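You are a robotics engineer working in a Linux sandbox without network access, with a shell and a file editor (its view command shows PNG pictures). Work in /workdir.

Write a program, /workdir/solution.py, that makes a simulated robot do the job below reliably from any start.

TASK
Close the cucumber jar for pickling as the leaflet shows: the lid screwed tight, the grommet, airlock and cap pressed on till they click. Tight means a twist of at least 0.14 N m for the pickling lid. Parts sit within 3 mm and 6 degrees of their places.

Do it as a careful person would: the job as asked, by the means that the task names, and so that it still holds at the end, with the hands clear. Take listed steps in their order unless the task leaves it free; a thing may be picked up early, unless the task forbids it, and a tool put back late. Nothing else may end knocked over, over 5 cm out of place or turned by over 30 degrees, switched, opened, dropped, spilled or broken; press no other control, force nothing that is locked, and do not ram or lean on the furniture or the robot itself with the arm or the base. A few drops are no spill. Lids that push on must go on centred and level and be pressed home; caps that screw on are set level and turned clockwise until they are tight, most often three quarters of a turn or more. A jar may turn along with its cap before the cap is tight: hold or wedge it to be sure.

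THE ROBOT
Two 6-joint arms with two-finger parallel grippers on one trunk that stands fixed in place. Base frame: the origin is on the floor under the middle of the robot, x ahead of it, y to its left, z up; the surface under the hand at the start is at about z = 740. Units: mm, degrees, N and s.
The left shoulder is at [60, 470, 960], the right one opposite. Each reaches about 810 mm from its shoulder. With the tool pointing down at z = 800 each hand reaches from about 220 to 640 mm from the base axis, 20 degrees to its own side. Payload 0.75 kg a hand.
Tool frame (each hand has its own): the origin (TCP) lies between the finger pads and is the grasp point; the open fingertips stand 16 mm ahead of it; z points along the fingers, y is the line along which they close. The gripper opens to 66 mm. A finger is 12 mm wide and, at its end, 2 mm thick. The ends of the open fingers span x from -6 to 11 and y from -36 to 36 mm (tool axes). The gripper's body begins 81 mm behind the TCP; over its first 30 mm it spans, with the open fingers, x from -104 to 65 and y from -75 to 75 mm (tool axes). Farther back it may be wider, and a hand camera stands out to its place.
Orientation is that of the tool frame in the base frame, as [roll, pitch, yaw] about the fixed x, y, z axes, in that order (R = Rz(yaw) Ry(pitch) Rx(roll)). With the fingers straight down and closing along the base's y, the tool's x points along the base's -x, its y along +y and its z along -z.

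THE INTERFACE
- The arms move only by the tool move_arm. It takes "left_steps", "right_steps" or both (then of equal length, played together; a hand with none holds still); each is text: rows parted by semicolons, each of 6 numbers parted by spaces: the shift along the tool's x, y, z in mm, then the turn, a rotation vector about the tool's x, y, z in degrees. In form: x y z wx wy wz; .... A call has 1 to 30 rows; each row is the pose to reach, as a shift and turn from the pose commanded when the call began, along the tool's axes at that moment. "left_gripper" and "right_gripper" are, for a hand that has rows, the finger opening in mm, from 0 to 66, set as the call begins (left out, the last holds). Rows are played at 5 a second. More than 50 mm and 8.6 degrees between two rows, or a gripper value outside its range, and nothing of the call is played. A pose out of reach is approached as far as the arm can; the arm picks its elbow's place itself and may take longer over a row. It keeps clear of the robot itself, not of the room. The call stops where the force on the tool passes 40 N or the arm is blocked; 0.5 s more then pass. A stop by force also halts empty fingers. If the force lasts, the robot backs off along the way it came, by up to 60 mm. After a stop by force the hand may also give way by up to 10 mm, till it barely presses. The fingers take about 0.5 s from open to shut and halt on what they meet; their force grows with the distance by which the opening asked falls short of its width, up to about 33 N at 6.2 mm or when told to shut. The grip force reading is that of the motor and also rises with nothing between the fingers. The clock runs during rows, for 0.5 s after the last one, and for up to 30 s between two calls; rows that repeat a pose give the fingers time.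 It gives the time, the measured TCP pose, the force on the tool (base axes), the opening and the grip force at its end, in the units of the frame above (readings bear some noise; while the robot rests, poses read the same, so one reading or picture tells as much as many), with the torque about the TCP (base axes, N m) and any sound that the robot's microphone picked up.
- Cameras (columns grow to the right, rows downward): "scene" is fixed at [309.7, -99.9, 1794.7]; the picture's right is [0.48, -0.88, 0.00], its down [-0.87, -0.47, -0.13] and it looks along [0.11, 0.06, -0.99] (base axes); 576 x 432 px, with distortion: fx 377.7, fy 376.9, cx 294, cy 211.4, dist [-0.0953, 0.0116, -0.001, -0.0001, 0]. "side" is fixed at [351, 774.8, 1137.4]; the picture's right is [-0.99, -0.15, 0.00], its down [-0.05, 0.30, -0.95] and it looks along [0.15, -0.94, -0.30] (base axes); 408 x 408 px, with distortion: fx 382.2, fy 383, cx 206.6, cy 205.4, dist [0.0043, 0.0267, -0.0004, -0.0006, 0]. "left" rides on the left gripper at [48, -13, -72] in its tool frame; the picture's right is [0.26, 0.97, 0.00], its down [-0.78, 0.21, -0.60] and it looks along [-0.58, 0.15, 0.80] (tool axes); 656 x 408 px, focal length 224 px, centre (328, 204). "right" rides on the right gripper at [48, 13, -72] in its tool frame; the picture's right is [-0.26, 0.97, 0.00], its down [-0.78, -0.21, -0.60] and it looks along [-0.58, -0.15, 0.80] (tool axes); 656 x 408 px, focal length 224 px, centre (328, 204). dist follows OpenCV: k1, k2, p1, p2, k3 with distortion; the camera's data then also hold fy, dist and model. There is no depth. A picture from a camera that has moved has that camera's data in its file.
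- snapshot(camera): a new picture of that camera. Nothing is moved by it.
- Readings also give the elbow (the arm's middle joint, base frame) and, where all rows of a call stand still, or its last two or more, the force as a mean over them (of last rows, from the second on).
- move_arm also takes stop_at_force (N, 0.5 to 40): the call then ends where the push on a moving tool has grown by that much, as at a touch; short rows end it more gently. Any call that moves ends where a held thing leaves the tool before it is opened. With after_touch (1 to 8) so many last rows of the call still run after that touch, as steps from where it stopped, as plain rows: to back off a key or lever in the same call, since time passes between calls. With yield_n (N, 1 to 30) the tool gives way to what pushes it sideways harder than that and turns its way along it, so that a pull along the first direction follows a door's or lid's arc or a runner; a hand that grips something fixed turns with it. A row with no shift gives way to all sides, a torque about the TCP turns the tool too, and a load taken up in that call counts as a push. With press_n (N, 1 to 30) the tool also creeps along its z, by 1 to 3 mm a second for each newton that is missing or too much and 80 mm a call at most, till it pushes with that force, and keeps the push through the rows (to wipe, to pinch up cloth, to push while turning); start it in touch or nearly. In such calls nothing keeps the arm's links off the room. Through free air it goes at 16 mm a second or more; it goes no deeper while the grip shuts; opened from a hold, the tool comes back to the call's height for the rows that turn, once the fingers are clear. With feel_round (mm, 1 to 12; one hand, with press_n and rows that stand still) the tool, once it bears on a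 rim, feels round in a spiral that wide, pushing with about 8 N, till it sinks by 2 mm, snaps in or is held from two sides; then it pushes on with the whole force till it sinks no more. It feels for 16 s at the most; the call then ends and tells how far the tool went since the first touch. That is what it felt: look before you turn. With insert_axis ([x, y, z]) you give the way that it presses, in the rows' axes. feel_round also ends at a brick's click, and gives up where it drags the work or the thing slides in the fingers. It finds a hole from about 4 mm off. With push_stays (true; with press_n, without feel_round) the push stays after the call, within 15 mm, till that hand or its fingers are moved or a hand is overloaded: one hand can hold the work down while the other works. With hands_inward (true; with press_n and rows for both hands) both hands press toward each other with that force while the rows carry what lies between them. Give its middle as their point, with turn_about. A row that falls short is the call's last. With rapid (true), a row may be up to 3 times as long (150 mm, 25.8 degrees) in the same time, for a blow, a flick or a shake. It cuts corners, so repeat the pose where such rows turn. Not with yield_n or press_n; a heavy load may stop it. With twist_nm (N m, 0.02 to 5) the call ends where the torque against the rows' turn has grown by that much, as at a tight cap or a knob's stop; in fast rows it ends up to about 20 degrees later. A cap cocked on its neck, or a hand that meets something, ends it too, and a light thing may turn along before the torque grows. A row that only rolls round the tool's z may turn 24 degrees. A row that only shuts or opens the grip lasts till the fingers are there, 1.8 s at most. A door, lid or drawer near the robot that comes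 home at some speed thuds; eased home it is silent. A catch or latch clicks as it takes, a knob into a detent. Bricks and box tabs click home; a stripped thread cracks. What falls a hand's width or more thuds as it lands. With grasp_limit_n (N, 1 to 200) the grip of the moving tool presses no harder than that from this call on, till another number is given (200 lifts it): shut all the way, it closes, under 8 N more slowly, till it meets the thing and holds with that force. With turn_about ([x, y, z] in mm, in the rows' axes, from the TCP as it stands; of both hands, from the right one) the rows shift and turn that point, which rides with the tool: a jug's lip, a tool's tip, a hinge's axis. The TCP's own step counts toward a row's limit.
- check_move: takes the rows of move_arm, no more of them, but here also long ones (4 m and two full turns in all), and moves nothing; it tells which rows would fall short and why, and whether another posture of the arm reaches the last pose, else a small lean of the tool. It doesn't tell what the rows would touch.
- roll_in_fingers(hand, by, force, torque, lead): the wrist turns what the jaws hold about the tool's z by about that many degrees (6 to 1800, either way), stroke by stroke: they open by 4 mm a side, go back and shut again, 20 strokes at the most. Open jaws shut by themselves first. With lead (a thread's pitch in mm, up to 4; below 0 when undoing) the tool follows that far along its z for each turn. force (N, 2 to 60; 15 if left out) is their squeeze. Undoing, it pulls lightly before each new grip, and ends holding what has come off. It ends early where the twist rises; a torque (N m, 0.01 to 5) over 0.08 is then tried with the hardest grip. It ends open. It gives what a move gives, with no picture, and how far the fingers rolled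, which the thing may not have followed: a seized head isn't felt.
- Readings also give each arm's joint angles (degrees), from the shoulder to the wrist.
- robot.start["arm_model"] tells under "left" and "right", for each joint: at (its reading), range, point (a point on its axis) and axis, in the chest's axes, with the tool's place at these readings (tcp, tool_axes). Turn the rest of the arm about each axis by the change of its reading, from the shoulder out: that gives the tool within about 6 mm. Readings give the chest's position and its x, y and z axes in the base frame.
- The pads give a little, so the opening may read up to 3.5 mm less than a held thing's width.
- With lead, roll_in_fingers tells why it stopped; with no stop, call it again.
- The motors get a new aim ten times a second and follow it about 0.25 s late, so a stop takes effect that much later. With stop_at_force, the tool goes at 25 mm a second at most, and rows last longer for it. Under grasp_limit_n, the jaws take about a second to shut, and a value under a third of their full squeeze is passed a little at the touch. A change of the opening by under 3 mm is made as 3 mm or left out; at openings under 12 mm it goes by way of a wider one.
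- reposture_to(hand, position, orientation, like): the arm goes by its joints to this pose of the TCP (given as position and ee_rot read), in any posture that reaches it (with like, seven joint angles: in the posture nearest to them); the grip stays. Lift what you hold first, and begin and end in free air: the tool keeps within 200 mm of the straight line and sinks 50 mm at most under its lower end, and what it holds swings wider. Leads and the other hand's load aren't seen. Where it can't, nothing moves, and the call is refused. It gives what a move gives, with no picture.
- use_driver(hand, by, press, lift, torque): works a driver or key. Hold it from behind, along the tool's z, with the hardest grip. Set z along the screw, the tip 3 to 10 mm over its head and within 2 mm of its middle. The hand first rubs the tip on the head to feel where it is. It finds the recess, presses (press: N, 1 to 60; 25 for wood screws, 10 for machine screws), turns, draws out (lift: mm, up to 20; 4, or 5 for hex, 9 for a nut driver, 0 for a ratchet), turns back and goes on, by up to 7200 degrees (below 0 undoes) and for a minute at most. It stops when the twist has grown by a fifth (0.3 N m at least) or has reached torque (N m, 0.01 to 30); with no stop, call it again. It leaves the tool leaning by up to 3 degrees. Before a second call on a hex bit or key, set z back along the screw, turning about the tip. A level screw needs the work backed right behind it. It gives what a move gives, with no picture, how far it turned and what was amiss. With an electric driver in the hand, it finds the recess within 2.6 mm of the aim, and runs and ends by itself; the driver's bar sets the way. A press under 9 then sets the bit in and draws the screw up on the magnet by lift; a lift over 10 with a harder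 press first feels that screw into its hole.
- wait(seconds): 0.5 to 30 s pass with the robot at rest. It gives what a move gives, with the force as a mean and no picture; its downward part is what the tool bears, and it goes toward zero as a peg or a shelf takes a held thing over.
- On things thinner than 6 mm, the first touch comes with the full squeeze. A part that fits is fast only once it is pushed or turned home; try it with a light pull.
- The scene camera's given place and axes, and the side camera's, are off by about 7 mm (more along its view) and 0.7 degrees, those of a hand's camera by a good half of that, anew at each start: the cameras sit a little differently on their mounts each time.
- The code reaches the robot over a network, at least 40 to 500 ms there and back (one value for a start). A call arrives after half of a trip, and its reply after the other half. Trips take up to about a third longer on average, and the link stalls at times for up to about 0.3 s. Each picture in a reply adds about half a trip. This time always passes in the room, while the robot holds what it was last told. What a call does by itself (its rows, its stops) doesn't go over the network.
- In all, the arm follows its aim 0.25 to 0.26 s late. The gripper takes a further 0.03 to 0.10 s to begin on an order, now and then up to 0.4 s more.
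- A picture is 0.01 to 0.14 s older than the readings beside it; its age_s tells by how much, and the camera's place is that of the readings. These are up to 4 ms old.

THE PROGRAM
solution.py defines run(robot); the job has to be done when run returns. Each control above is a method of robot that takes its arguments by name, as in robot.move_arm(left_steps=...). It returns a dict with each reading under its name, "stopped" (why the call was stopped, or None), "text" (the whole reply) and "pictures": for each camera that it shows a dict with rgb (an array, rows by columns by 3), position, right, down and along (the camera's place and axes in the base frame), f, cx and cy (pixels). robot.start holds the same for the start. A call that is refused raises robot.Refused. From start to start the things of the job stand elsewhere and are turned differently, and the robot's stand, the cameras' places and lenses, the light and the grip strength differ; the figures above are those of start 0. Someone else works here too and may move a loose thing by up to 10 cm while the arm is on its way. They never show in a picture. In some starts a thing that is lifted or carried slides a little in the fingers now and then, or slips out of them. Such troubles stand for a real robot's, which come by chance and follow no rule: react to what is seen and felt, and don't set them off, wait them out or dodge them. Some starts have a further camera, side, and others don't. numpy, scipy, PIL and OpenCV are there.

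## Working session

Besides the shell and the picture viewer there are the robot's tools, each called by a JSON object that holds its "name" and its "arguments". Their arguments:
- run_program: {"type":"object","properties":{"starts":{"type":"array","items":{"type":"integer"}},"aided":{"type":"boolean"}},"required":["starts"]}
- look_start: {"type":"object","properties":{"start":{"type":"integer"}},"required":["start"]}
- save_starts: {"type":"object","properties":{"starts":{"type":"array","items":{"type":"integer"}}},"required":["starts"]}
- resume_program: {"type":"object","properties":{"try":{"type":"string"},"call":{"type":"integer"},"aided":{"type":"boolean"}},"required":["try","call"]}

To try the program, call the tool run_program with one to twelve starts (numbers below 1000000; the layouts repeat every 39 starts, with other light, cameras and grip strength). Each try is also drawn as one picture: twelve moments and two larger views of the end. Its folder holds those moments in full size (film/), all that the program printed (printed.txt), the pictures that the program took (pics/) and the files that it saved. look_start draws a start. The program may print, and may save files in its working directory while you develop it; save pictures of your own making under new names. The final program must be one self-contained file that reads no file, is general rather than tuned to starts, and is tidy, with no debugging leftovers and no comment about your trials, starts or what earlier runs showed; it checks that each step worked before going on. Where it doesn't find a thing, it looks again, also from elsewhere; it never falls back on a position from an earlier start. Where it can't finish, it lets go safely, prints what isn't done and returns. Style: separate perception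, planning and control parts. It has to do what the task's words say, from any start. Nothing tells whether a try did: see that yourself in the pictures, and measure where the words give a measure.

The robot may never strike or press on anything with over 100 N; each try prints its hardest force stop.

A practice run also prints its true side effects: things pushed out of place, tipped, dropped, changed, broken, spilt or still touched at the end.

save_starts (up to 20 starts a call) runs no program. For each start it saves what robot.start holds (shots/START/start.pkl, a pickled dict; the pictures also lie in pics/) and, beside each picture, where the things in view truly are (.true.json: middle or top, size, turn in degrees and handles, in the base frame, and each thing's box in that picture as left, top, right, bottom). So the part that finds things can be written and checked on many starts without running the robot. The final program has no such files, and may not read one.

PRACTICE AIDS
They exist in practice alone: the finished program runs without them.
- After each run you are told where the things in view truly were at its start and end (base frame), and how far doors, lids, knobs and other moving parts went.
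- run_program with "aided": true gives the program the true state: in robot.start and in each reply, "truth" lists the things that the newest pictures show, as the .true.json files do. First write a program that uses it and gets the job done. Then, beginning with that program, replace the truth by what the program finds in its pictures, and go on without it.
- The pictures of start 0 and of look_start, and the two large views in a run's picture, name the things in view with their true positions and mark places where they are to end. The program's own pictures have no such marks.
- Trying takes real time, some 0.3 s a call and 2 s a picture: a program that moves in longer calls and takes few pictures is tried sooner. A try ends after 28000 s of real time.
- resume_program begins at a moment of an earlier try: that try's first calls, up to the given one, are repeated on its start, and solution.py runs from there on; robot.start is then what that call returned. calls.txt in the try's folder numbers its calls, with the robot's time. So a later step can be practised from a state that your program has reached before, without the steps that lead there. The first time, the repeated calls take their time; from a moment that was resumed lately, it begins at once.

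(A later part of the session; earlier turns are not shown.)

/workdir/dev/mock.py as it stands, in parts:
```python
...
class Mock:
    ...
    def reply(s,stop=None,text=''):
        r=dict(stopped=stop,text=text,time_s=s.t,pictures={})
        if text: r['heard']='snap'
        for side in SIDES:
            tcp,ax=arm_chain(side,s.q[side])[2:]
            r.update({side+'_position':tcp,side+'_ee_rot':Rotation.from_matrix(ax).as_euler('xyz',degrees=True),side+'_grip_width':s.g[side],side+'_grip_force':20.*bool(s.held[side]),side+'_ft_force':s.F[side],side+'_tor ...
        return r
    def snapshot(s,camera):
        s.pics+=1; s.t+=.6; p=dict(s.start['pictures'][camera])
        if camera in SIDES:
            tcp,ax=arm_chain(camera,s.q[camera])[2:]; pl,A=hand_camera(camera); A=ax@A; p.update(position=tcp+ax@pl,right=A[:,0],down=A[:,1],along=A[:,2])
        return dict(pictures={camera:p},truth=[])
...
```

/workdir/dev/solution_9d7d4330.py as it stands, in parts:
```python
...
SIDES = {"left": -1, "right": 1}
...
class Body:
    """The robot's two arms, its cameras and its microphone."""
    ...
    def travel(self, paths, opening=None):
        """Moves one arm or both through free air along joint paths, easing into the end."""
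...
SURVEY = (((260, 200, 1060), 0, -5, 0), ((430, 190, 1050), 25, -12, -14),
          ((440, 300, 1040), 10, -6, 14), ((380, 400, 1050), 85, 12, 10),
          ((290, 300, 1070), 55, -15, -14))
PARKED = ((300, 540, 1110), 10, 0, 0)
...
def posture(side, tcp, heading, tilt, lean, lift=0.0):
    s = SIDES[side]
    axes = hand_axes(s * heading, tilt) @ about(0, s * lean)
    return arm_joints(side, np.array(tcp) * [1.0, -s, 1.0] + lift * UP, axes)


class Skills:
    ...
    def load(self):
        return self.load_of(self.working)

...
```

View /workdir/runs/080_start279/film.png

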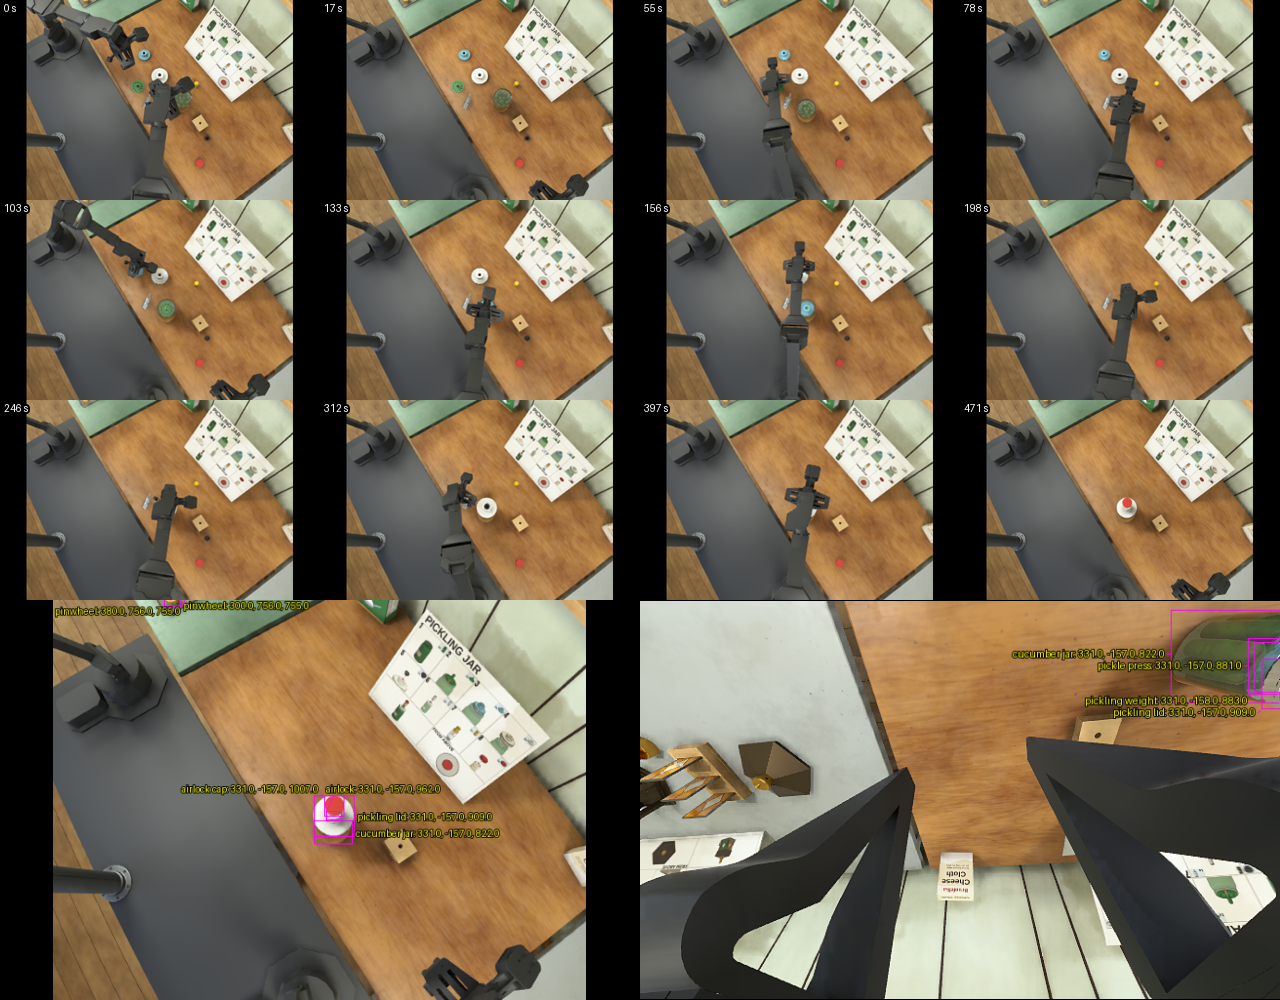

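View /workdir/runs/080_start273/film.png

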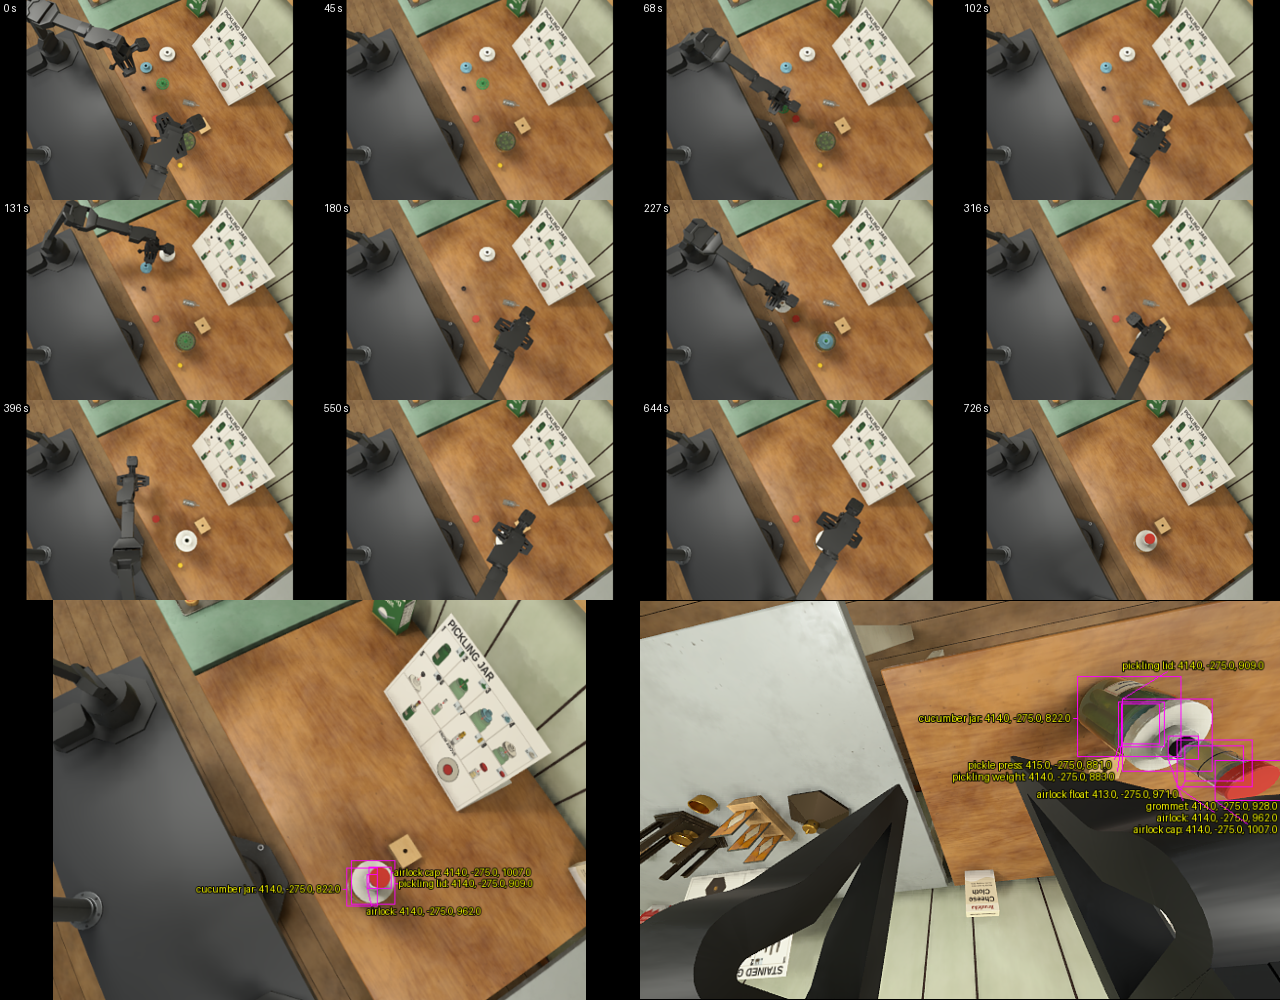

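```bash
cd /workdir; ls runs/080_start279 runs/080_start279/film; head -c 900 runs/080_start279/calls.txt; echo; for s in 273 274 275 276 277 278 279 280; do echo $s $(grep -o -i -E "snap|click|pop|thud|crack|leant on" runs/080_start$s/calls.txt | sort | uniq -c | tr '\n' ' '); done; ls runs/080_start279/pics | head -30 | tr '\n' ' '
```

```text
runs/080_start279:
calls.txt
film
film.png
pics
printed.txt
solution.py

runs/080_start279/film:
00_0s.png
01_17s.png
02_55s.png
03_78s.png
04_103s.png
05_133s.png
06_156s.png
07_198s.png
08_246s.png
09_312s.png
10_397s.png
11_471s.png
1 1.6 s move_arm
2 2.0 s snapshot
3 2.4 s snapshot
4 4.2 s move_arm
5 4.6 s snapshot
6 5.0 s snapshot
7 6.9 s move_arm
8 7.2 s snapshot
9 7.7 s snapshot
10 10.7 s move_arm
11 11.1 s snapshot
12 11.6 s snapshot
13 13.8 s move_arm
14 14.2 s snapshot
15 14.7 s snapshot
16 16.9 s move_arm
17 17.3 s snapshot
18 38.1 s move_arm
19 38.4 s snapshot
20 40.8 s move_arm
21 41.1 s snapshot
22 43.0 s move_arm
23 43.4 s snapshot
24 45.5 s move_arm
25 45.9 s snapshot
26 48.9 s move_arm
27 49.3 s snapshot
28 51.0 s move_arm
29 52.1 s move_arm
30 52.5 s snapshot
31 53.6 s move_arm
32 55.4 s move_arm
33 56.8 s move_arm
34 57.2 s snapshot
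35 59.4 s move_arm
36 59.8 s snapshot
37 61.6 s move_arm
38 62.8 s move_arm
39 63.1 s snapshot
40 64.2 s move_arm
41 65.2 s move_arm
42 66.2 s move_arm
43 67.2 s move_arm
44 68.4 s move_arm
45 69.6 s move_arm
46 70.8 s move_arm
47 71.8 s move_arm
48 72.8 s move_arm
49 73.
273 89 snap
274 83 snap
275 71 snap
276 69 snap
277 71 snap
278 68 snap
279 74 snap
280 74 snap
000_left.json 000_left.png 000_right.json 000_right.png 000_scene.json 000_scene.png 000_side.json 000_side.png 002_left.json 002_left.png 003_right.json 003_right.png 005_left.json 005_left.png 006_right.json 006_right.png 009_left.json 009_left.png 010_right.json 010_right.png 013_left.json 013_left.png 014_right.json 014_right.png 016_left.json 016_left.png 017_right.json 017_right.png 020_scene.json 020_scene.png 
```

```bash
cd /workdir && python3 - <<'E'
from PIL import Image, ImageDraw
import glob,os
fs=sorted(glob.glob('runs/080_start275/film/*.png'))[:4]+sorted(glob.glob('runs/080_start279/film/*.png'))[:4]
W,H=400,300
m=Image.new('RGB',(W*4,H*2))
for i,f in enumerate(fs):
    im=Image.open(f).convert('RGB').resize((W,H)); ImageDraw.Draw(im).text((4,4),f.split('/')[1][4:]+' '+os.path.basename(f),fill='yellow'); m.paste(im,(W*(i%4),H*(i//4)))
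m.save('v/jar_moved_080.png')
E
```

```text
(no output)
```

View /workdir/v/jar_moved_080.png

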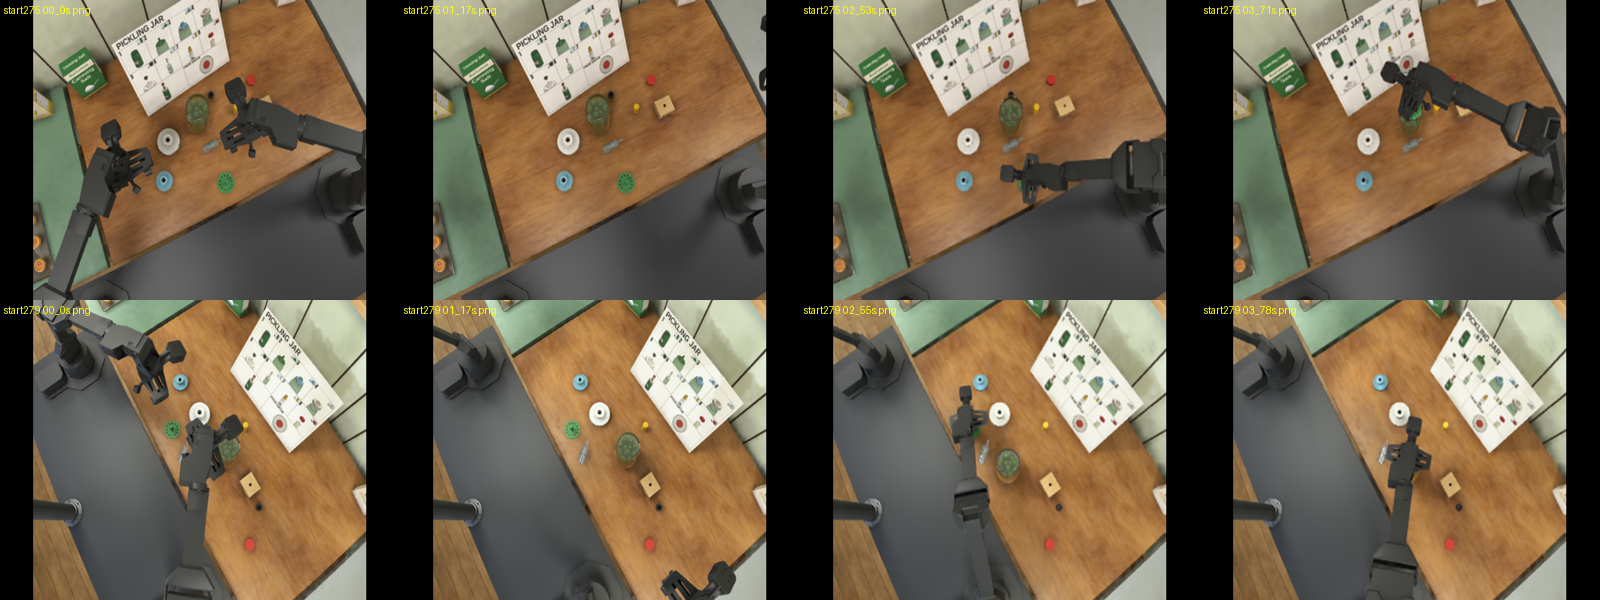

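{"name": "run_program", "arguments": {"starts": [281,282,283,284,285,286,287,288]}}

```text
start 281: the program ran to its end; ended at 594 s after 345 calls; force stops 0; side effects: none; picture: runs/081_start281/film.png
truly, at the start (base frame, mm): cucumber jar middle [360.0, -204.0, 822.0], turned 0.0 degrees; pickle press middle [304.0, -3.0, 759.0], turned 143.0 degrees; pickling weight middle [466.0, -28.0, 757.0], turned 79.0 degrees; airlock float middle [242.0, -221.0, 761.0], turned -93.0 degrees; pickling lid middle [444.0, 150.0, 758.0], turned -113.0 degrees; grommet middle [220.0, -278.0, 748.0], turned -26.0 degrees; airlock middle [248.0, -142.0, 757.0], turned -169.0 degrees; airlock cap middle [357.0, -438.0, 746.0], turned 133.0 degrees; pickling leaflet middle [679.0, -50.0, 873.0], turned -103.0 degrees; airlock block middle [400.0, -350.0, 754.0], turned -90.0 degrees
truly, at the end (base frame, mm): cucumber jar middle [360.0, -204.0, 822.0], turned -5.0 degrees; pickle press middle [360.0, -204.0, 881.0], turned 116.0 degrees; pickling weight middle [360.0, -204.0, 883.0], turned 71.0 degrees; airlock float middle [361.0, -204.0, 971.0], turned -114.0 degrees; pickling lid middle [360.0, -204.0, 909.0], turned 100.0 degrees; grommet middle [360.0, -204.0, 928.0], turned 44.0 degrees; airlock middle [360.0, -204.0, 962.0], turned -128.0 degrees; airlock cap middle [360.0, -204.0, 1007.0], turned 138.0 degrees; pinwheel middle [330.0, 706.0, 755.0], turned -100.0 degrees; pinwheel middle [410.0, 706.0, 755.0], turned 8.0 degrees; airlock block middle [400.0, -350.0, 754.0], turned -90.0 degrees; baking sheet middle [330.0, 745.0, 744.0], turned -90.0 degrees
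press: in place
weight: in place
lid: tight, with a twist of 0.74 N m read at the wrist
lid: in place
grommet: in place
airlock: in place
float: in place
cap: in place

start 282: the program ran to its end; ended at 474 s after 329 calls; force stops 0; side effects: none; picture: runs/081_start282/film.png
truly, at the start (base frame, mm): cucumber jar middle [337.0, -137.0, 822.0], turned -139.0 degrees; pickle press middle [362.0, 14.0, 759.0], turned -112.0 degrees; pickling weight middle [294.0, 165.0, 757.0], turned -97.0 degrees; airlock float middle [515.0, -36.0, 761.0], turned 72.0 degrees; pickling lid middle [443.0, 184.0, 758.0], turned -95.0 degrees; grommet middle [462.0, -65.0, 748.0], turned 57.0 degrees; airlock middle [486.0, -164.0, 757.0], turned 76.0 degrees; airlock cap middle [292.0, -326.0, 746.0], turned -105.0 degrees; airlock block middle [450.0, -250.0, 754.0], turned -90.0 degrees; pickling leaflet middle [715.0, -76.0, 873.0], turned -98.0 degrees
truly, at the end (base frame, mm): cucumber jar middle [337.0, -137.0, 822.0], turned -139.0 degrees; pickle press middle [338.0, -136.0, 881.0], turned -117.0 degrees; pickling weight middle [337.0, -136.0, 883.0], turned -113.0 degrees; airlock float middle [336.0, -138.0, 971.0], turned 97.0 degrees; pickling lid middle [337.0, -137.0, 909.0], turned 99.0 degrees; grommet middle [337.0, -137.0, 928.0], turned -28.0 degrees; airlock middle [337.0, -137.0, 962.0], turned -40.0 degrees; airlock cap middle [337.0, -137.0, 1007.0], turned -84.0 degrees
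press: in place
weight: in place
lid: tight, with a twist of 0.46 N m read at the wrist
lid: in place
grommet: in place
airlock: in place
float: the float is not where it was
float: in place
cap: in place

start 283: the program ran to its end; ended at 829 s after 454 calls; force stops 0; side effects: none; picture: runs/081_start283/film.png
truly, at the start (base frame, mm): cucumber jar middle [572.0, -77.0, 822.0], turned 169.0 degrees; pickle press middle [552.0, 41.0, 759.0], turned 105.0 degrees; pickling weight middle [349.0, 41.0, 757.0], turned 142.0 degrees; airlock float middle [385.0, -59.0, 761.0], turned 3.0 degrees; pickling lid middle [501.0, 311.0, 758.0], turned -103.0 degrees; grommet middle [473.0, -85.0, 748.0], turned -56.0 degrees; airlock middle [390.0, -144.0, 757.0], turned -56.0 degrees; airlock cap middle [620.0, -212.0, 746.0], turned 92.0 degrees; airlock block middle [500.0, -200.0, 754.0], turned -90.0 degrees
truly, at the end (base frame, mm): cucumber jar middle [570.0, -75.0, 822.0], turned 165.0 degrees; pickle press middle [571.0, -74.0, 881.0], turned 80.0 degrees; pickling weight middle [571.0, -74.0, 883.0], turned 111.0 degrees; airlock float middle [569.0, -75.0, 971.0], turned -89.0 degrees; pickling lid middle [570.0, -75.0, 909.0], turned 113.0 degrees; grommet middle [570.0, -75.0, 928.0], turned -88.0 degrees; airlock middle [570.0, -75.0, 962.0], turned -71.0 degrees; airlock cap middle [570.0, -75.0, 1007.0], turned 81.0 degrees
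press: in place
weight: in place
lid: tight, with a twist of 0.50 N m read at the wrist
lid: in place
grommet: in place
airlock: in place
float: in place
cap: in place

start 284: the program ran to its end; ended at 660 s after 417 calls; force stops 0; side effects: none; picture: runs/081_start284/film.png
truly, at the start (base frame, mm): cucumber jar middle [402.0, 122.0, 822.0], turned 19.0 degrees; pickle press middle [452.0, 319.0, 759.0], turned 84.0 degrees; pickling weight middle [583.0, 284.0, 757.0], turned -75.0 degrees; airlock float middle [491.0, -35.0, 761.0], turned -8.0 degrees; pickling lid middle [612.0, 141.0, 758.0], turned -11.0 degrees; grommet middle [427.0, -300.0, 748.0], turned -141.0 degrees; airlock middle [336.0, -2.0, 757.0], turned 35.0 degrees; airlock cap middle [575.0, -124.0, 746.0], turned 26.0 degrees; airlock block middle [500.0, -200.0, 754.0], turned -90.0 degrees
truly, at the end (base frame, mm): cucumber jar middle [403.0, 121.0, 822.0], turned 18.0 degrees; pickling weight middle [403.0, 122.0, 883.0], turned -100.0 degrees; airlock float middle [402.0, 122.0, 971.0], turned 17.0 degrees; pickling lid middle [403.0, 121.0, 909.0], turned -120.0 degrees; grommet middle [403.0, 121.0, 928.0], turned -97.0 degrees; airlock middle [403.0, 121.0, 962.0], turned -108.0 degrees; airlock cap middle [403.0, 121.0, 1007.0], turned 90.0 degrees
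press: in place
weight: in place
lid: tight, with a twist of 0.60 N m read at the wrist
lid: in place
grommet: the arm did not get there: stopped in row 13 (right hand): the held thing left the tool; the commanded pose is now the measured one
grommet: in place
airlock: in place
float: the float is not where it was
float: in place
cap: in place

start 285: the program ran to its end; ended at 654 s after 362 calls; force stops 0; side effects: none; picture: runs/081_start285/film.png
truly, at the start (base frame, mm): cucumber jar middle [386.0, -48.0, 822.0], turned 1.0 degrees; pickle press middle [421.0, 75.0, 759.0], turned 105.0 degrees; pickling weight middle [561.0, 170.0, 757.0], turned -126.0 degrees; airlock float middle [257.0, -129.0, 761.0], turned 89.0 degrees; pickling lid middle [481.0, -200.0, 758.0], turned 90.0 degrees; grommet middle [577.0, -172.0, 748.0], turned 77.0 degrees; airlock middle [335.0, -178.0, 757.0], turned 136.0 degrees; airlock cap middle [525.0, -395.0, 746.0], turned -101.0 degrees; airlock block middle [450.0, -300.0, 754.0], turned -90.0 degrees
truly, at the end (base frame, mm): cucumber jar middle [386.0, -48.0, 822.0], turned 0.0 degrees; pickle press middle [386.0, -49.0, 881.0], turned 90.0 degrees; pickling weight middle [386.0, -49.0, 883.0], turned -160.0 degrees; airlock float middle [385.0, -50.0, 971.0], turned 82.0 degrees; pickling lid middle [386.0, -48.0, 909.0], turned 7.0 degrees; grommet middle [386.0, -48.0, 928.0], turned 103.0 degrees; airlock middle [386.0, -48.0, 962.0], turned -126.0 degrees; airlock cap middle [386.0, -48.0, 1007.0], turned -61.0 degrees; pinwheel middle [460.0, 756.0, 755.0], turned 8.0 degrees
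press: in place
weight: in place
lid: tight, with a twist of 0.63 N m read at the wrist
lid: in place
grommet: in place
airlock: the arm did not get there: stopped in row 5 (right hand): the held thing left the tool; the commanded pose is now the measured one
airlock: in place
float: in place
cap: in place

start 286: the program ran to its end; ended at 547 s after 342 calls; force stops 0; side effects: none; picture: runs/081_start286/film.png
truly, at the start (base frame, mm): cucumber jar middle [534.0, -187.0, 822.0], turned 128.0 degrees; pickle press middle [324.0, 0.0, 759.0], turned 10.0 degrees; pickling weight middle [399.0, 137.0, 757.0], turned 155.0 degrees; airlock float middle [297.0, -234.0, 761.0], turned -123.0 degrees; pickling lid middle [493.0, -17.0, 758.0], turned -85.0 degrees; grommet middle [306.0, -357.0, 748.0], turned -144.0 degrees; airlock middle [384.0, -105.0, 757.0], turned 101.0 degrees; airlock cap middle [467.0, -391.0, 746.0], turned -134.0 degrees; airlock block middle [450.0, -300.0, 754.0], turned -90.0 degrees; pickling leaflet middle [728.0, -166.0, 873.0], turned -94.0 degrees
truly, at the end (base frame, mm): cucumber jar middle [533.0, -187.0, 823.0], turned 120.0 degrees; pickle press middle [533.0, -187.0, 881.0], turned -28.0 degrees; pickling weight middle [533.0, -187.0, 883.0], turned 100.0 degrees; airlock float middle [532.0, -187.0, 971.0], turned 168.0 degrees; pickling lid middle [533.0, -187.0, 909.0], turned 145.0 degrees; grommet middle [533.0, -187.0, 928.0], turned -143.0 degrees; airlock middle [533.0, -187.0, 962.0], turned -75.0 degrees; airlock cap middle [533.0, -187.0, 1007.0], turned -118.0 degrees
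press: in place
weight: in place
lid: tight, with a twist of 0.60 N m read at the wrist
lid: in place
grommet: in place
airlock: in place
float: in place
cap: in place

start 287: the program ran to its end; ended at 595 s after 375 calls; force stops 0; side effects: none; picture: runs/081_start287/film.png
truly, at the start (base frame, mm): cucumber jar middle [338.0, 18.0, 822.0], turned -159.0 degrees; pickle press middle [257.0, 306.0, 759.0], turned 105.0 degrees; pickling weight middle [538.0, 87.0, 757.0], turned 120.0 degrees; airlock float middle [464.0, -90.0, 761.0], turned 36.0 degrees; pickling lid middle [386.0, 167.0, 758.0], turned -178.0 degrees; grommet middle [522.0, -199.0, 748.0], turned 174.0 degrees; airlock middle [372.0, -121.0, 757.0], turned -173.0 degrees; airlock cap middle [247.0, -285.0, 746.0], turned 47.0 degrees; airlock block middle [450.0, -200.0, 754.0], turned -90.0 degrees; pickling leaflet middle [704.0, -53.0, 873.0], turned -90.0 degrees
truly, at the end (base frame, mm): cucumber jar middle [335.0, 19.0, 823.0], turned -166.0 degrees; pickle press middle [336.0, 17.0, 881.0], turned 78.0 degrees; pickling weight middle [335.0, 18.0, 883.0], turned 92.0 degrees; pickling lid middle [335.0, 19.0, 909.0], turned 55.0 degrees; grommet middle [335.0, 19.0, 928.0], turned 74.0 degrees; airlock middle [335.0, 19.0, 962.0], turned -110.0 degrees; airlock cap middle [335.0, 19.0, 1007.0], turned -79.0 degrees
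press: in place
weight: in place
lid: tight, with a twist of 0.59 N m read at the wrist
lid: in place
grommet: the jar does not show under the grommet
grommet: in place
airlock: the airlock is not where it was
airlock: in place
float: in place
cap: in place

start 288: the program ran to its end; ended at 588 s after 386 calls; force stops 0; side effects: none; picture: runs/081_start288/film.png
truly, at the start (base frame, mm): cucumber jar middle [346.0, -51.0, 822.0], turned 145.0 degrees; pickle press middle [511.0, 351.0, 759.0], turned -81.0 degrees; pickling weight middle [371.0, 366.0, 757.0], turned -134.0 degrees; airlock float middle [473.0, -62.0, 761.0], turned -148.0 degrees; pickling lid middle [563.0, 122.0, 758.0], turned -151.0 degrees; grommet middle [369.0, 76.0, 748.0], turned -37.0 degrees; airlock middle [562.0, -361.0, 757.0], turned -12.0 degrees; airlock cap middle [357.0, -378.0, 746.0], turned -23.0 degrees; airlock block middle [500.0, -150.0, 754.0], turned -90.0 degrees
truly, at the end (base frame, mm): cucumber jar middle [346.0, -51.0, 822.0], turned 145.0 degrees; pickle press middle [347.0, -51.0, 881.0], turned -121.0 degrees; pickling weight middle [346.0, -50.0, 883.0], turned -120.0 degrees; airlock float middle [346.0, -53.0, 971.0], turned -137.0 degrees; pickling lid middle [346.0, -51.0, 909.0], turned 98.0 degrees; grommet middle [346.0, -51.0, 928.0], turned -38.0 degrees; airlock middle [346.0, -51.0, 962.0], turned -98.0 degrees; airlock cap middle [346.0, -51.0, 1007.0], turned 17.0 degrees
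press: in place
weight: in place
lid: tight, with a twist of 0.50 N m read at the wrist
lid: in place
grommet: in place
airlock: the arm did not get there: stopped in row 4 (right hand): the held thing left the tool; the commanded pose is now the measured one
airlock: the arm did not get there: stopped in row 5 (left hand): the held thing left the tool; the commanded pose is now the measured one
airlock: in place
float: in place
cap: in place
```

```bash
cd /workdir; for s in 284 287; do ls runs/081_start$s/pics/*.png | tail -12 | xargs -n1 basename | tr '\n' ' '; echo; tail -2 runs/081_start$s/calls.txt; done; cat dev/x259.py | head -30
```

```text
386_left.png 389_right.png 391_right.png 400_right.png 414_left.png 417_left.png 424_left.png 426_left.png 429_left.png 439_left.png 444_left.png 461_left.png 
416 656.9 s move_arm
417 660.2 s move_arm
353_right.png 356_right.png 365_right.png 369_right.png 372_right.png 374_right.png 378_right.png 380_right.png 383_right.png 393_right.png 397_right.png 416_right.png 
374 590.8 s move_arm
375 594.5 s move_arm
def rebuilt(robot,run_name,stack,working):
    import glob,json
    from PIL import Image
    def view_of(f):
        j=json.load(open(f[:-4]+'.json')); j['rgb']=np.array(Image.open(f).convert('RGB')); cam=f[:-4].split('_')[-1]; v=View(cam,j)
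        if cam in SIDES:
            p,a=hand_camera(cam); axes=v.given_axes@a.T; v.q=arm_joints(cam,v.given_place-axes@p,axes); v.opening=65.9
        return v
    r=begin(robot); job=Job(r); w=job.world
    log('START heard',robot.start.get('heard'),'|',robot.start.get('text','')[:300].replace('\n',' / '))
    fs=[f for f in sorted(glob.glob('/workdir/runs/%s/pics/*.png'%run_name)) if '/000_' not in f]
    views=[view_of(f) for f in fs[:11]]; w.calibrate(views); job.views={v.camera:v for v in views}; DBG['on']=1
    w.put(w.search(table_poses(JAR,JAR.leans[:1]),views))
    w.obstacles=list(filter(None,(find_leaflet(job.views['scene'],w.others()),find_block(views,w.others()))))
    w.marks=type(w.marks)()
    for s in stack:
        w.put(Thing(s,w.things[JAR].foot*LEVEL+(TABLE_Z+SEATS[s].home)*UP)); w.stack.append(s)
    job.working=working
    return job
```

View /workdir/runs/081_start287/film.png

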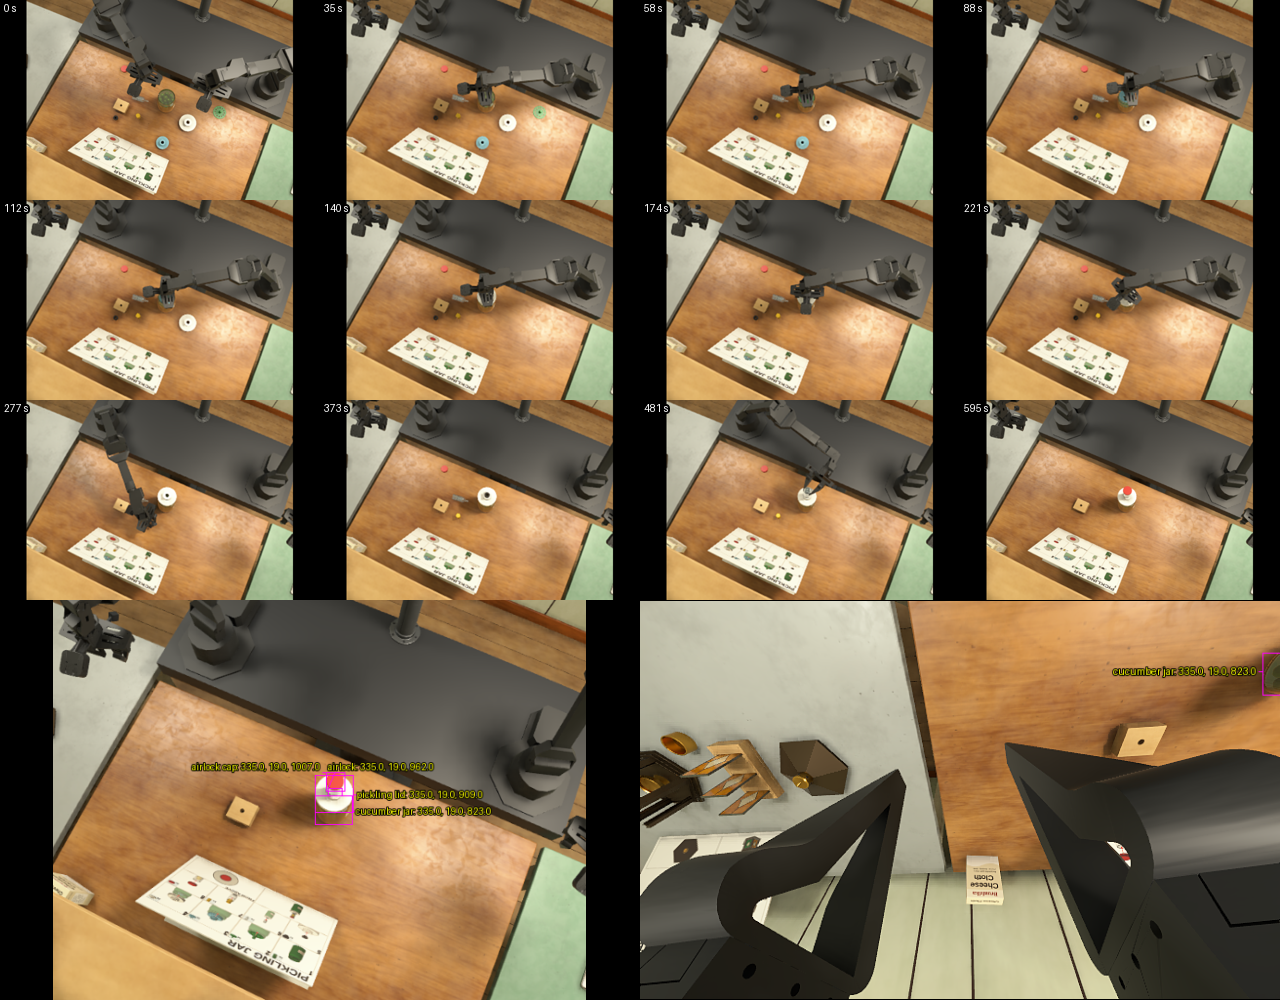

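View /workdir/runs/081_start284/film.png

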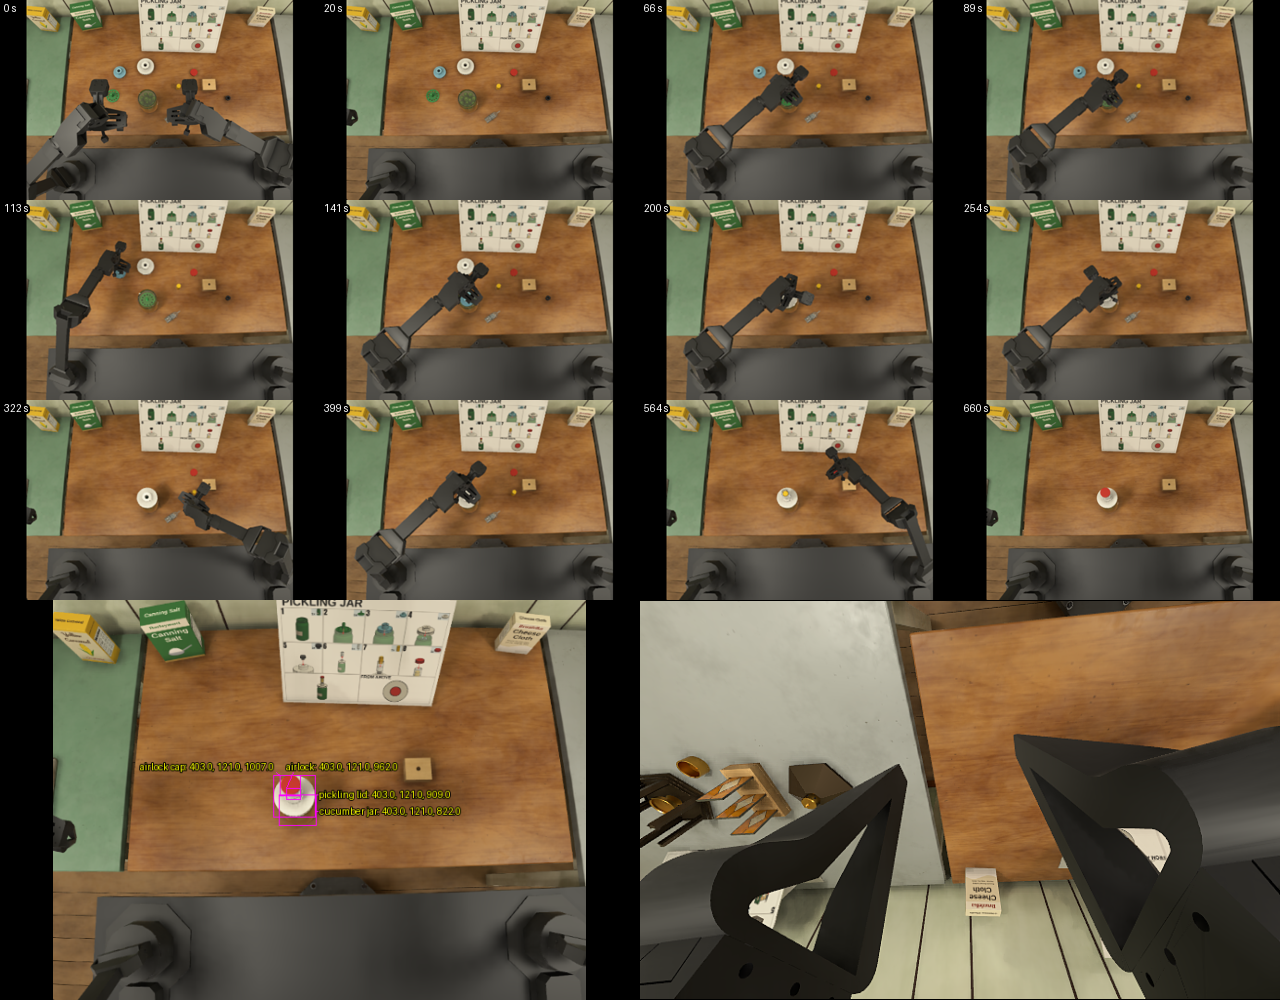

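```bash
cd /workdir && cp dev/solution_9d7d4330.py solution.py && cat >> solution.py <<'E'


def run(robot):
    body = Body(robot)
    def tell(reply, tag):
        for t in reply.get("truth") or []:
            if t["name"] in ("pickle press", "airlock float", "cucumber jar"):
                print(tag, t["name"], t["centre"], t.get("tilt"))
    for side in SIDES:
        for pose in (SURVEY[3], SURVEY[4]):
            body.travel({side: [posture(side, *pose, 60.0)]})
            time.sleep(0.3)
            tell(robot.snapshot(camera=side), side)
        body.travel({side: [posture(side, *PARKED)]})
E
```

```text
(no output)
```

{"name": "resume_program", "arguments": {"try": "081_start284", "call": 417, "aided": true}}

```text
start 284: the program ran to its end; ended at 678 s after 10 calls; force stops 0; side effects: none; picture: runs/082_start284/film.png
truly, at the start (base frame, mm): cucumber jar middle [402.0, 122.0, 822.0], turned 19.0 degrees; pickle press middle [452.0, 319.0, 759.0], turned 84.0 degrees; pickling weight middle [583.0, 284.0, 757.0], turned -75.0 degrees; airlock float middle [491.0, -35.0, 761.0], turned -8.0 degrees; pickling lid middle [612.0, 141.0, 758.0], turned -11.0 degrees; grommet middle [427.0, -300.0, 748.0], turned -141.0 degrees; airlock middle [336.0, -2.0, 757.0], turned 35.0 degrees; airlock cap middle [575.0, -124.0, 746.0], turned 26.0 degrees; airlock block middle [500.0, -200.0, 754.0], turned -90.0 degrees
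truly, at the end (base frame, mm): cucumber jar middle [403.0, 121.0, 822.0], turned 18.0 degrees; pickle press middle [402.0, 122.0, 881.0], turned 61.0 degrees; pickling weight middle [403.0, 122.0, 883.0], turned -100.0 degrees; airlock float middle [402.0, 122.0, 971.0], turned 17.0 degrees; pickling lid middle [403.0, 121.0, 909.0], turned -120.0 degrees; grommet middle [403.0, 121.0, 928.0], turned -97.0 degrees; airlock middle [403.0, 121.0, 962.0], turned -108.0 degrees; airlock cap middle [403.0, 121.0, 1007.0], turned 90.0 degrees
left cucumber jar [403.0, 121.0, 822.0] 0
left pickle press [402.0, 122.0, 881.0] 0
left airlock float [402.0, 122.0, 971.0] 0
left cucumber jar [403.0, 121.0, 822.0] 0
left pickle press [402.0, 122.0, 881.0] 0
left airlock float [402.0, 122.0, 971.0] 0
right cucumber jar [403.0, 121.0, 822.0] 0
right pickle press [402.0, 122.0, 881.0] 0
right airlock float [402.0, 122.0, 971.0] 0
right cucumber jar [403.0, 121.0, 822.0] 0
right pickle press [402.0, 122.0, 881.0] 0
right airlock float [402.0, 122.0, 971.0] 0
```

{"name": "resume_program", "arguments": {"try": "081_start287", "call": 375, "aided": true}}

```text
start 287: the program ran to its end; ended at 611 s after 10 calls; force stops 0; side effects: none; picture: runs/083_start287/film.png
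truly, at the start (base frame, mm): cucumber jar middle [338.0, 18.0, 822.0], turned -159.0 degrees; pickle press middle [257.0, 306.0, 759.0], turned 105.0 degrees; pickling weight middle [538.0, 87.0, 757.0], turned 120.0 degrees; airlock float middle [464.0, -90.0, 761.0], turned 36.0 degrees; pickling lid middle [386.0, 167.0, 758.0], turned -178.0 degrees; grommet middle [522.0, -199.0, 748.0], turned 174.0 degrees; airlock middle [372.0, -121.0, 757.0], turned -173.0 degrees; airlock cap middle [247.0, -285.0, 746.0], turned 47.0 degrees; airlock block middle [450.0, -200.0, 754.0], turned -90.0 degrees; pickling leaflet middle [704.0, -53.0, 873.0], turned -90.0 degrees
truly, at the end (base frame, mm): cucumber jar middle [335.0, 19.0, 823.0], turned -166.0 degrees; pickle press middle [336.0, 17.0, 881.0], turned 78.0 degrees; pickling weight middle [335.0, 18.0, 883.0], turned 92.0 degrees; airlock float middle [335.0, 19.0, 971.0], turned 55.0 degrees; pickling lid middle [335.0, 19.0, 909.0], turned 55.0 degrees; grommet middle [335.0, 19.0, 928.0], turned 74.0 degrees; airlock middle [335.0, 19.0, 962.0], turned -110.0 degrees; airlock cap middle [335.0, 19.0, 1007.0], turned -79.0 degrees
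left cucumber jar [335.0, 19.0, 823.0] 0
left pickle press [336.0, 17.0, 881.0] 0
left airlock float [335.0, 19.0, 971.0] 0
left cucumber jar [335.0, 19.0, 823.0] 0
left pickle press [336.0, 17.0, 881.0] 0
left airlock float [335.0, 19.0, 971.0] 0
right cucumber jar [335.0, 19.0, 823.0] 0
right pickle press [336.0, 17.0, 881.0] 0
right airlock float [335.0, 19.0, 971.0] 0
right cucumber jar [335.0, 19.0, 823.0] 0
right pickle press [336.0, 17.0, 881.0] 0
right airlock float [335.0, 19.0, 971.0] 0
```

```bash
cd /workdir && cp dev/solution_9d7d4330.py solution.py && md5sum solution.py runs/081_start288/solution.py runs/080_start273/solution.py && python3 - <<'E'
from PIL import Image, ImageDraw
import glob,os,json,numpy as np,cv2
rows=[]
for run,P in (('081_start282',(515,-36,761)),('081_start284',(491,-35,761)),('081_start287',(372,-121,757))):
    j=json.load(open(f'runs/{run}/pics/000_scene.json'))
    d=np.array(P)-np.array(j['position']); c=np.array([d@j['right'],d@j['down']])/(d@j['along'])*j['f']+[j['cx'],j['cy']]
    fs=sorted(glob.glob(f'runs/{run}/film/*.png')); w0=Image.open(f'runs/{run}/pics/000_scene.png').size[0]
    row=[]
    for f in [fs[1]]+fs[6:11]:
        im=Image.open(f).convert('RGB'); k=im.size[0]/w0
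        im=im.crop(tuple(int(v*k) for v in (c[0]-65,c[1]-65,c[0]+65,c[1]+65))).resize((260,260),Image.BICUBIC)
        ImageDraw.Draw(im).text((4,4),run[-3:]+' '+os.path.basename(f),fill='yellow'); row.append(np.array(im))
    rows.append(np.hstack(row))
Image.fromarray(np.vstack(rows)).save('v/moved_081.png')
E
```

```text
9d7d43304c1284a10681fa364a121806  solution.py
9d7d43304c1284a10681fa364a121806  runs/081_start288/solution.py
9d7d43304c1284a10681fa364a121806  runs/080_start273/solution.py
```

View /workdir/v/moved_081.png

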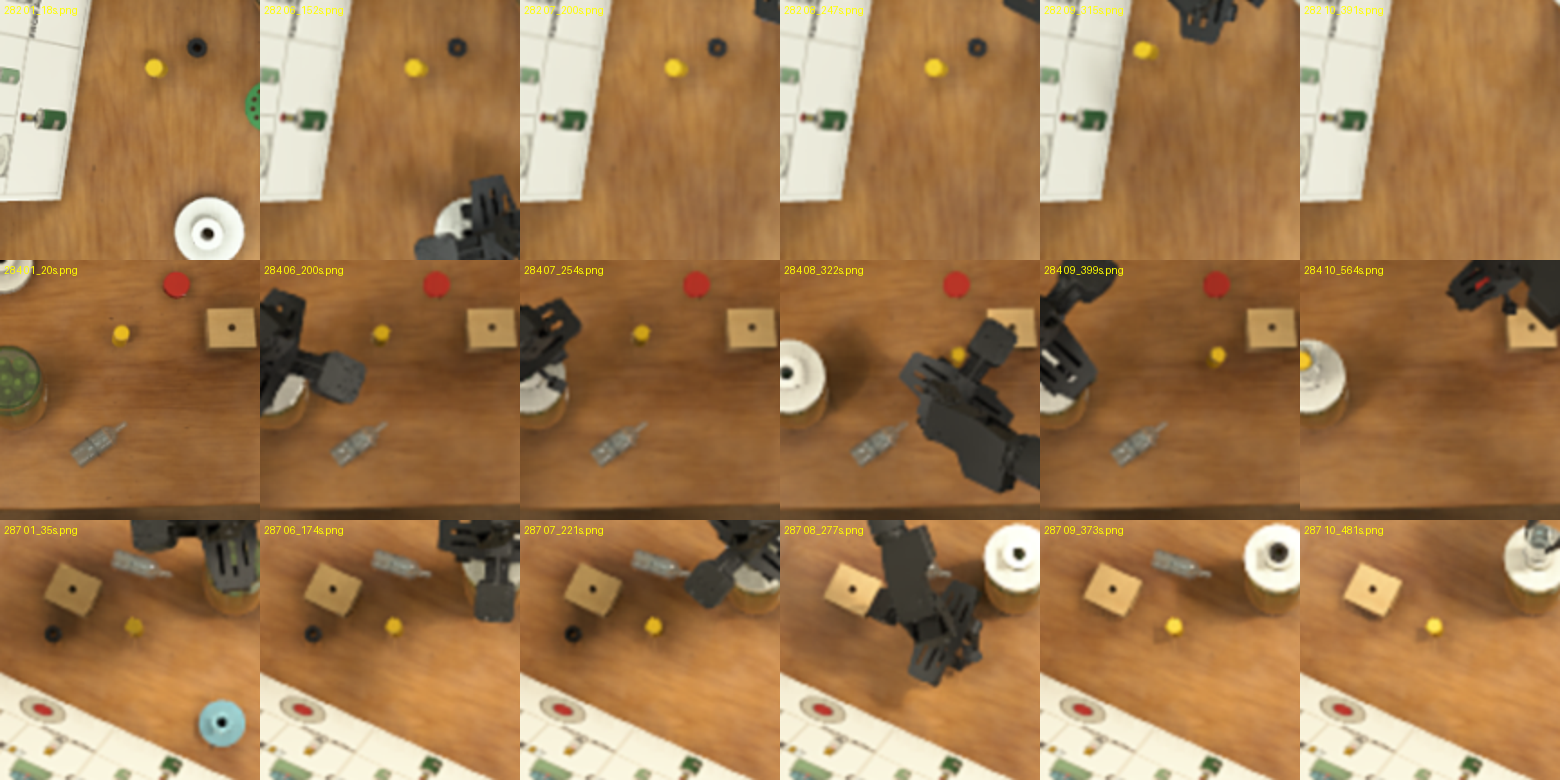

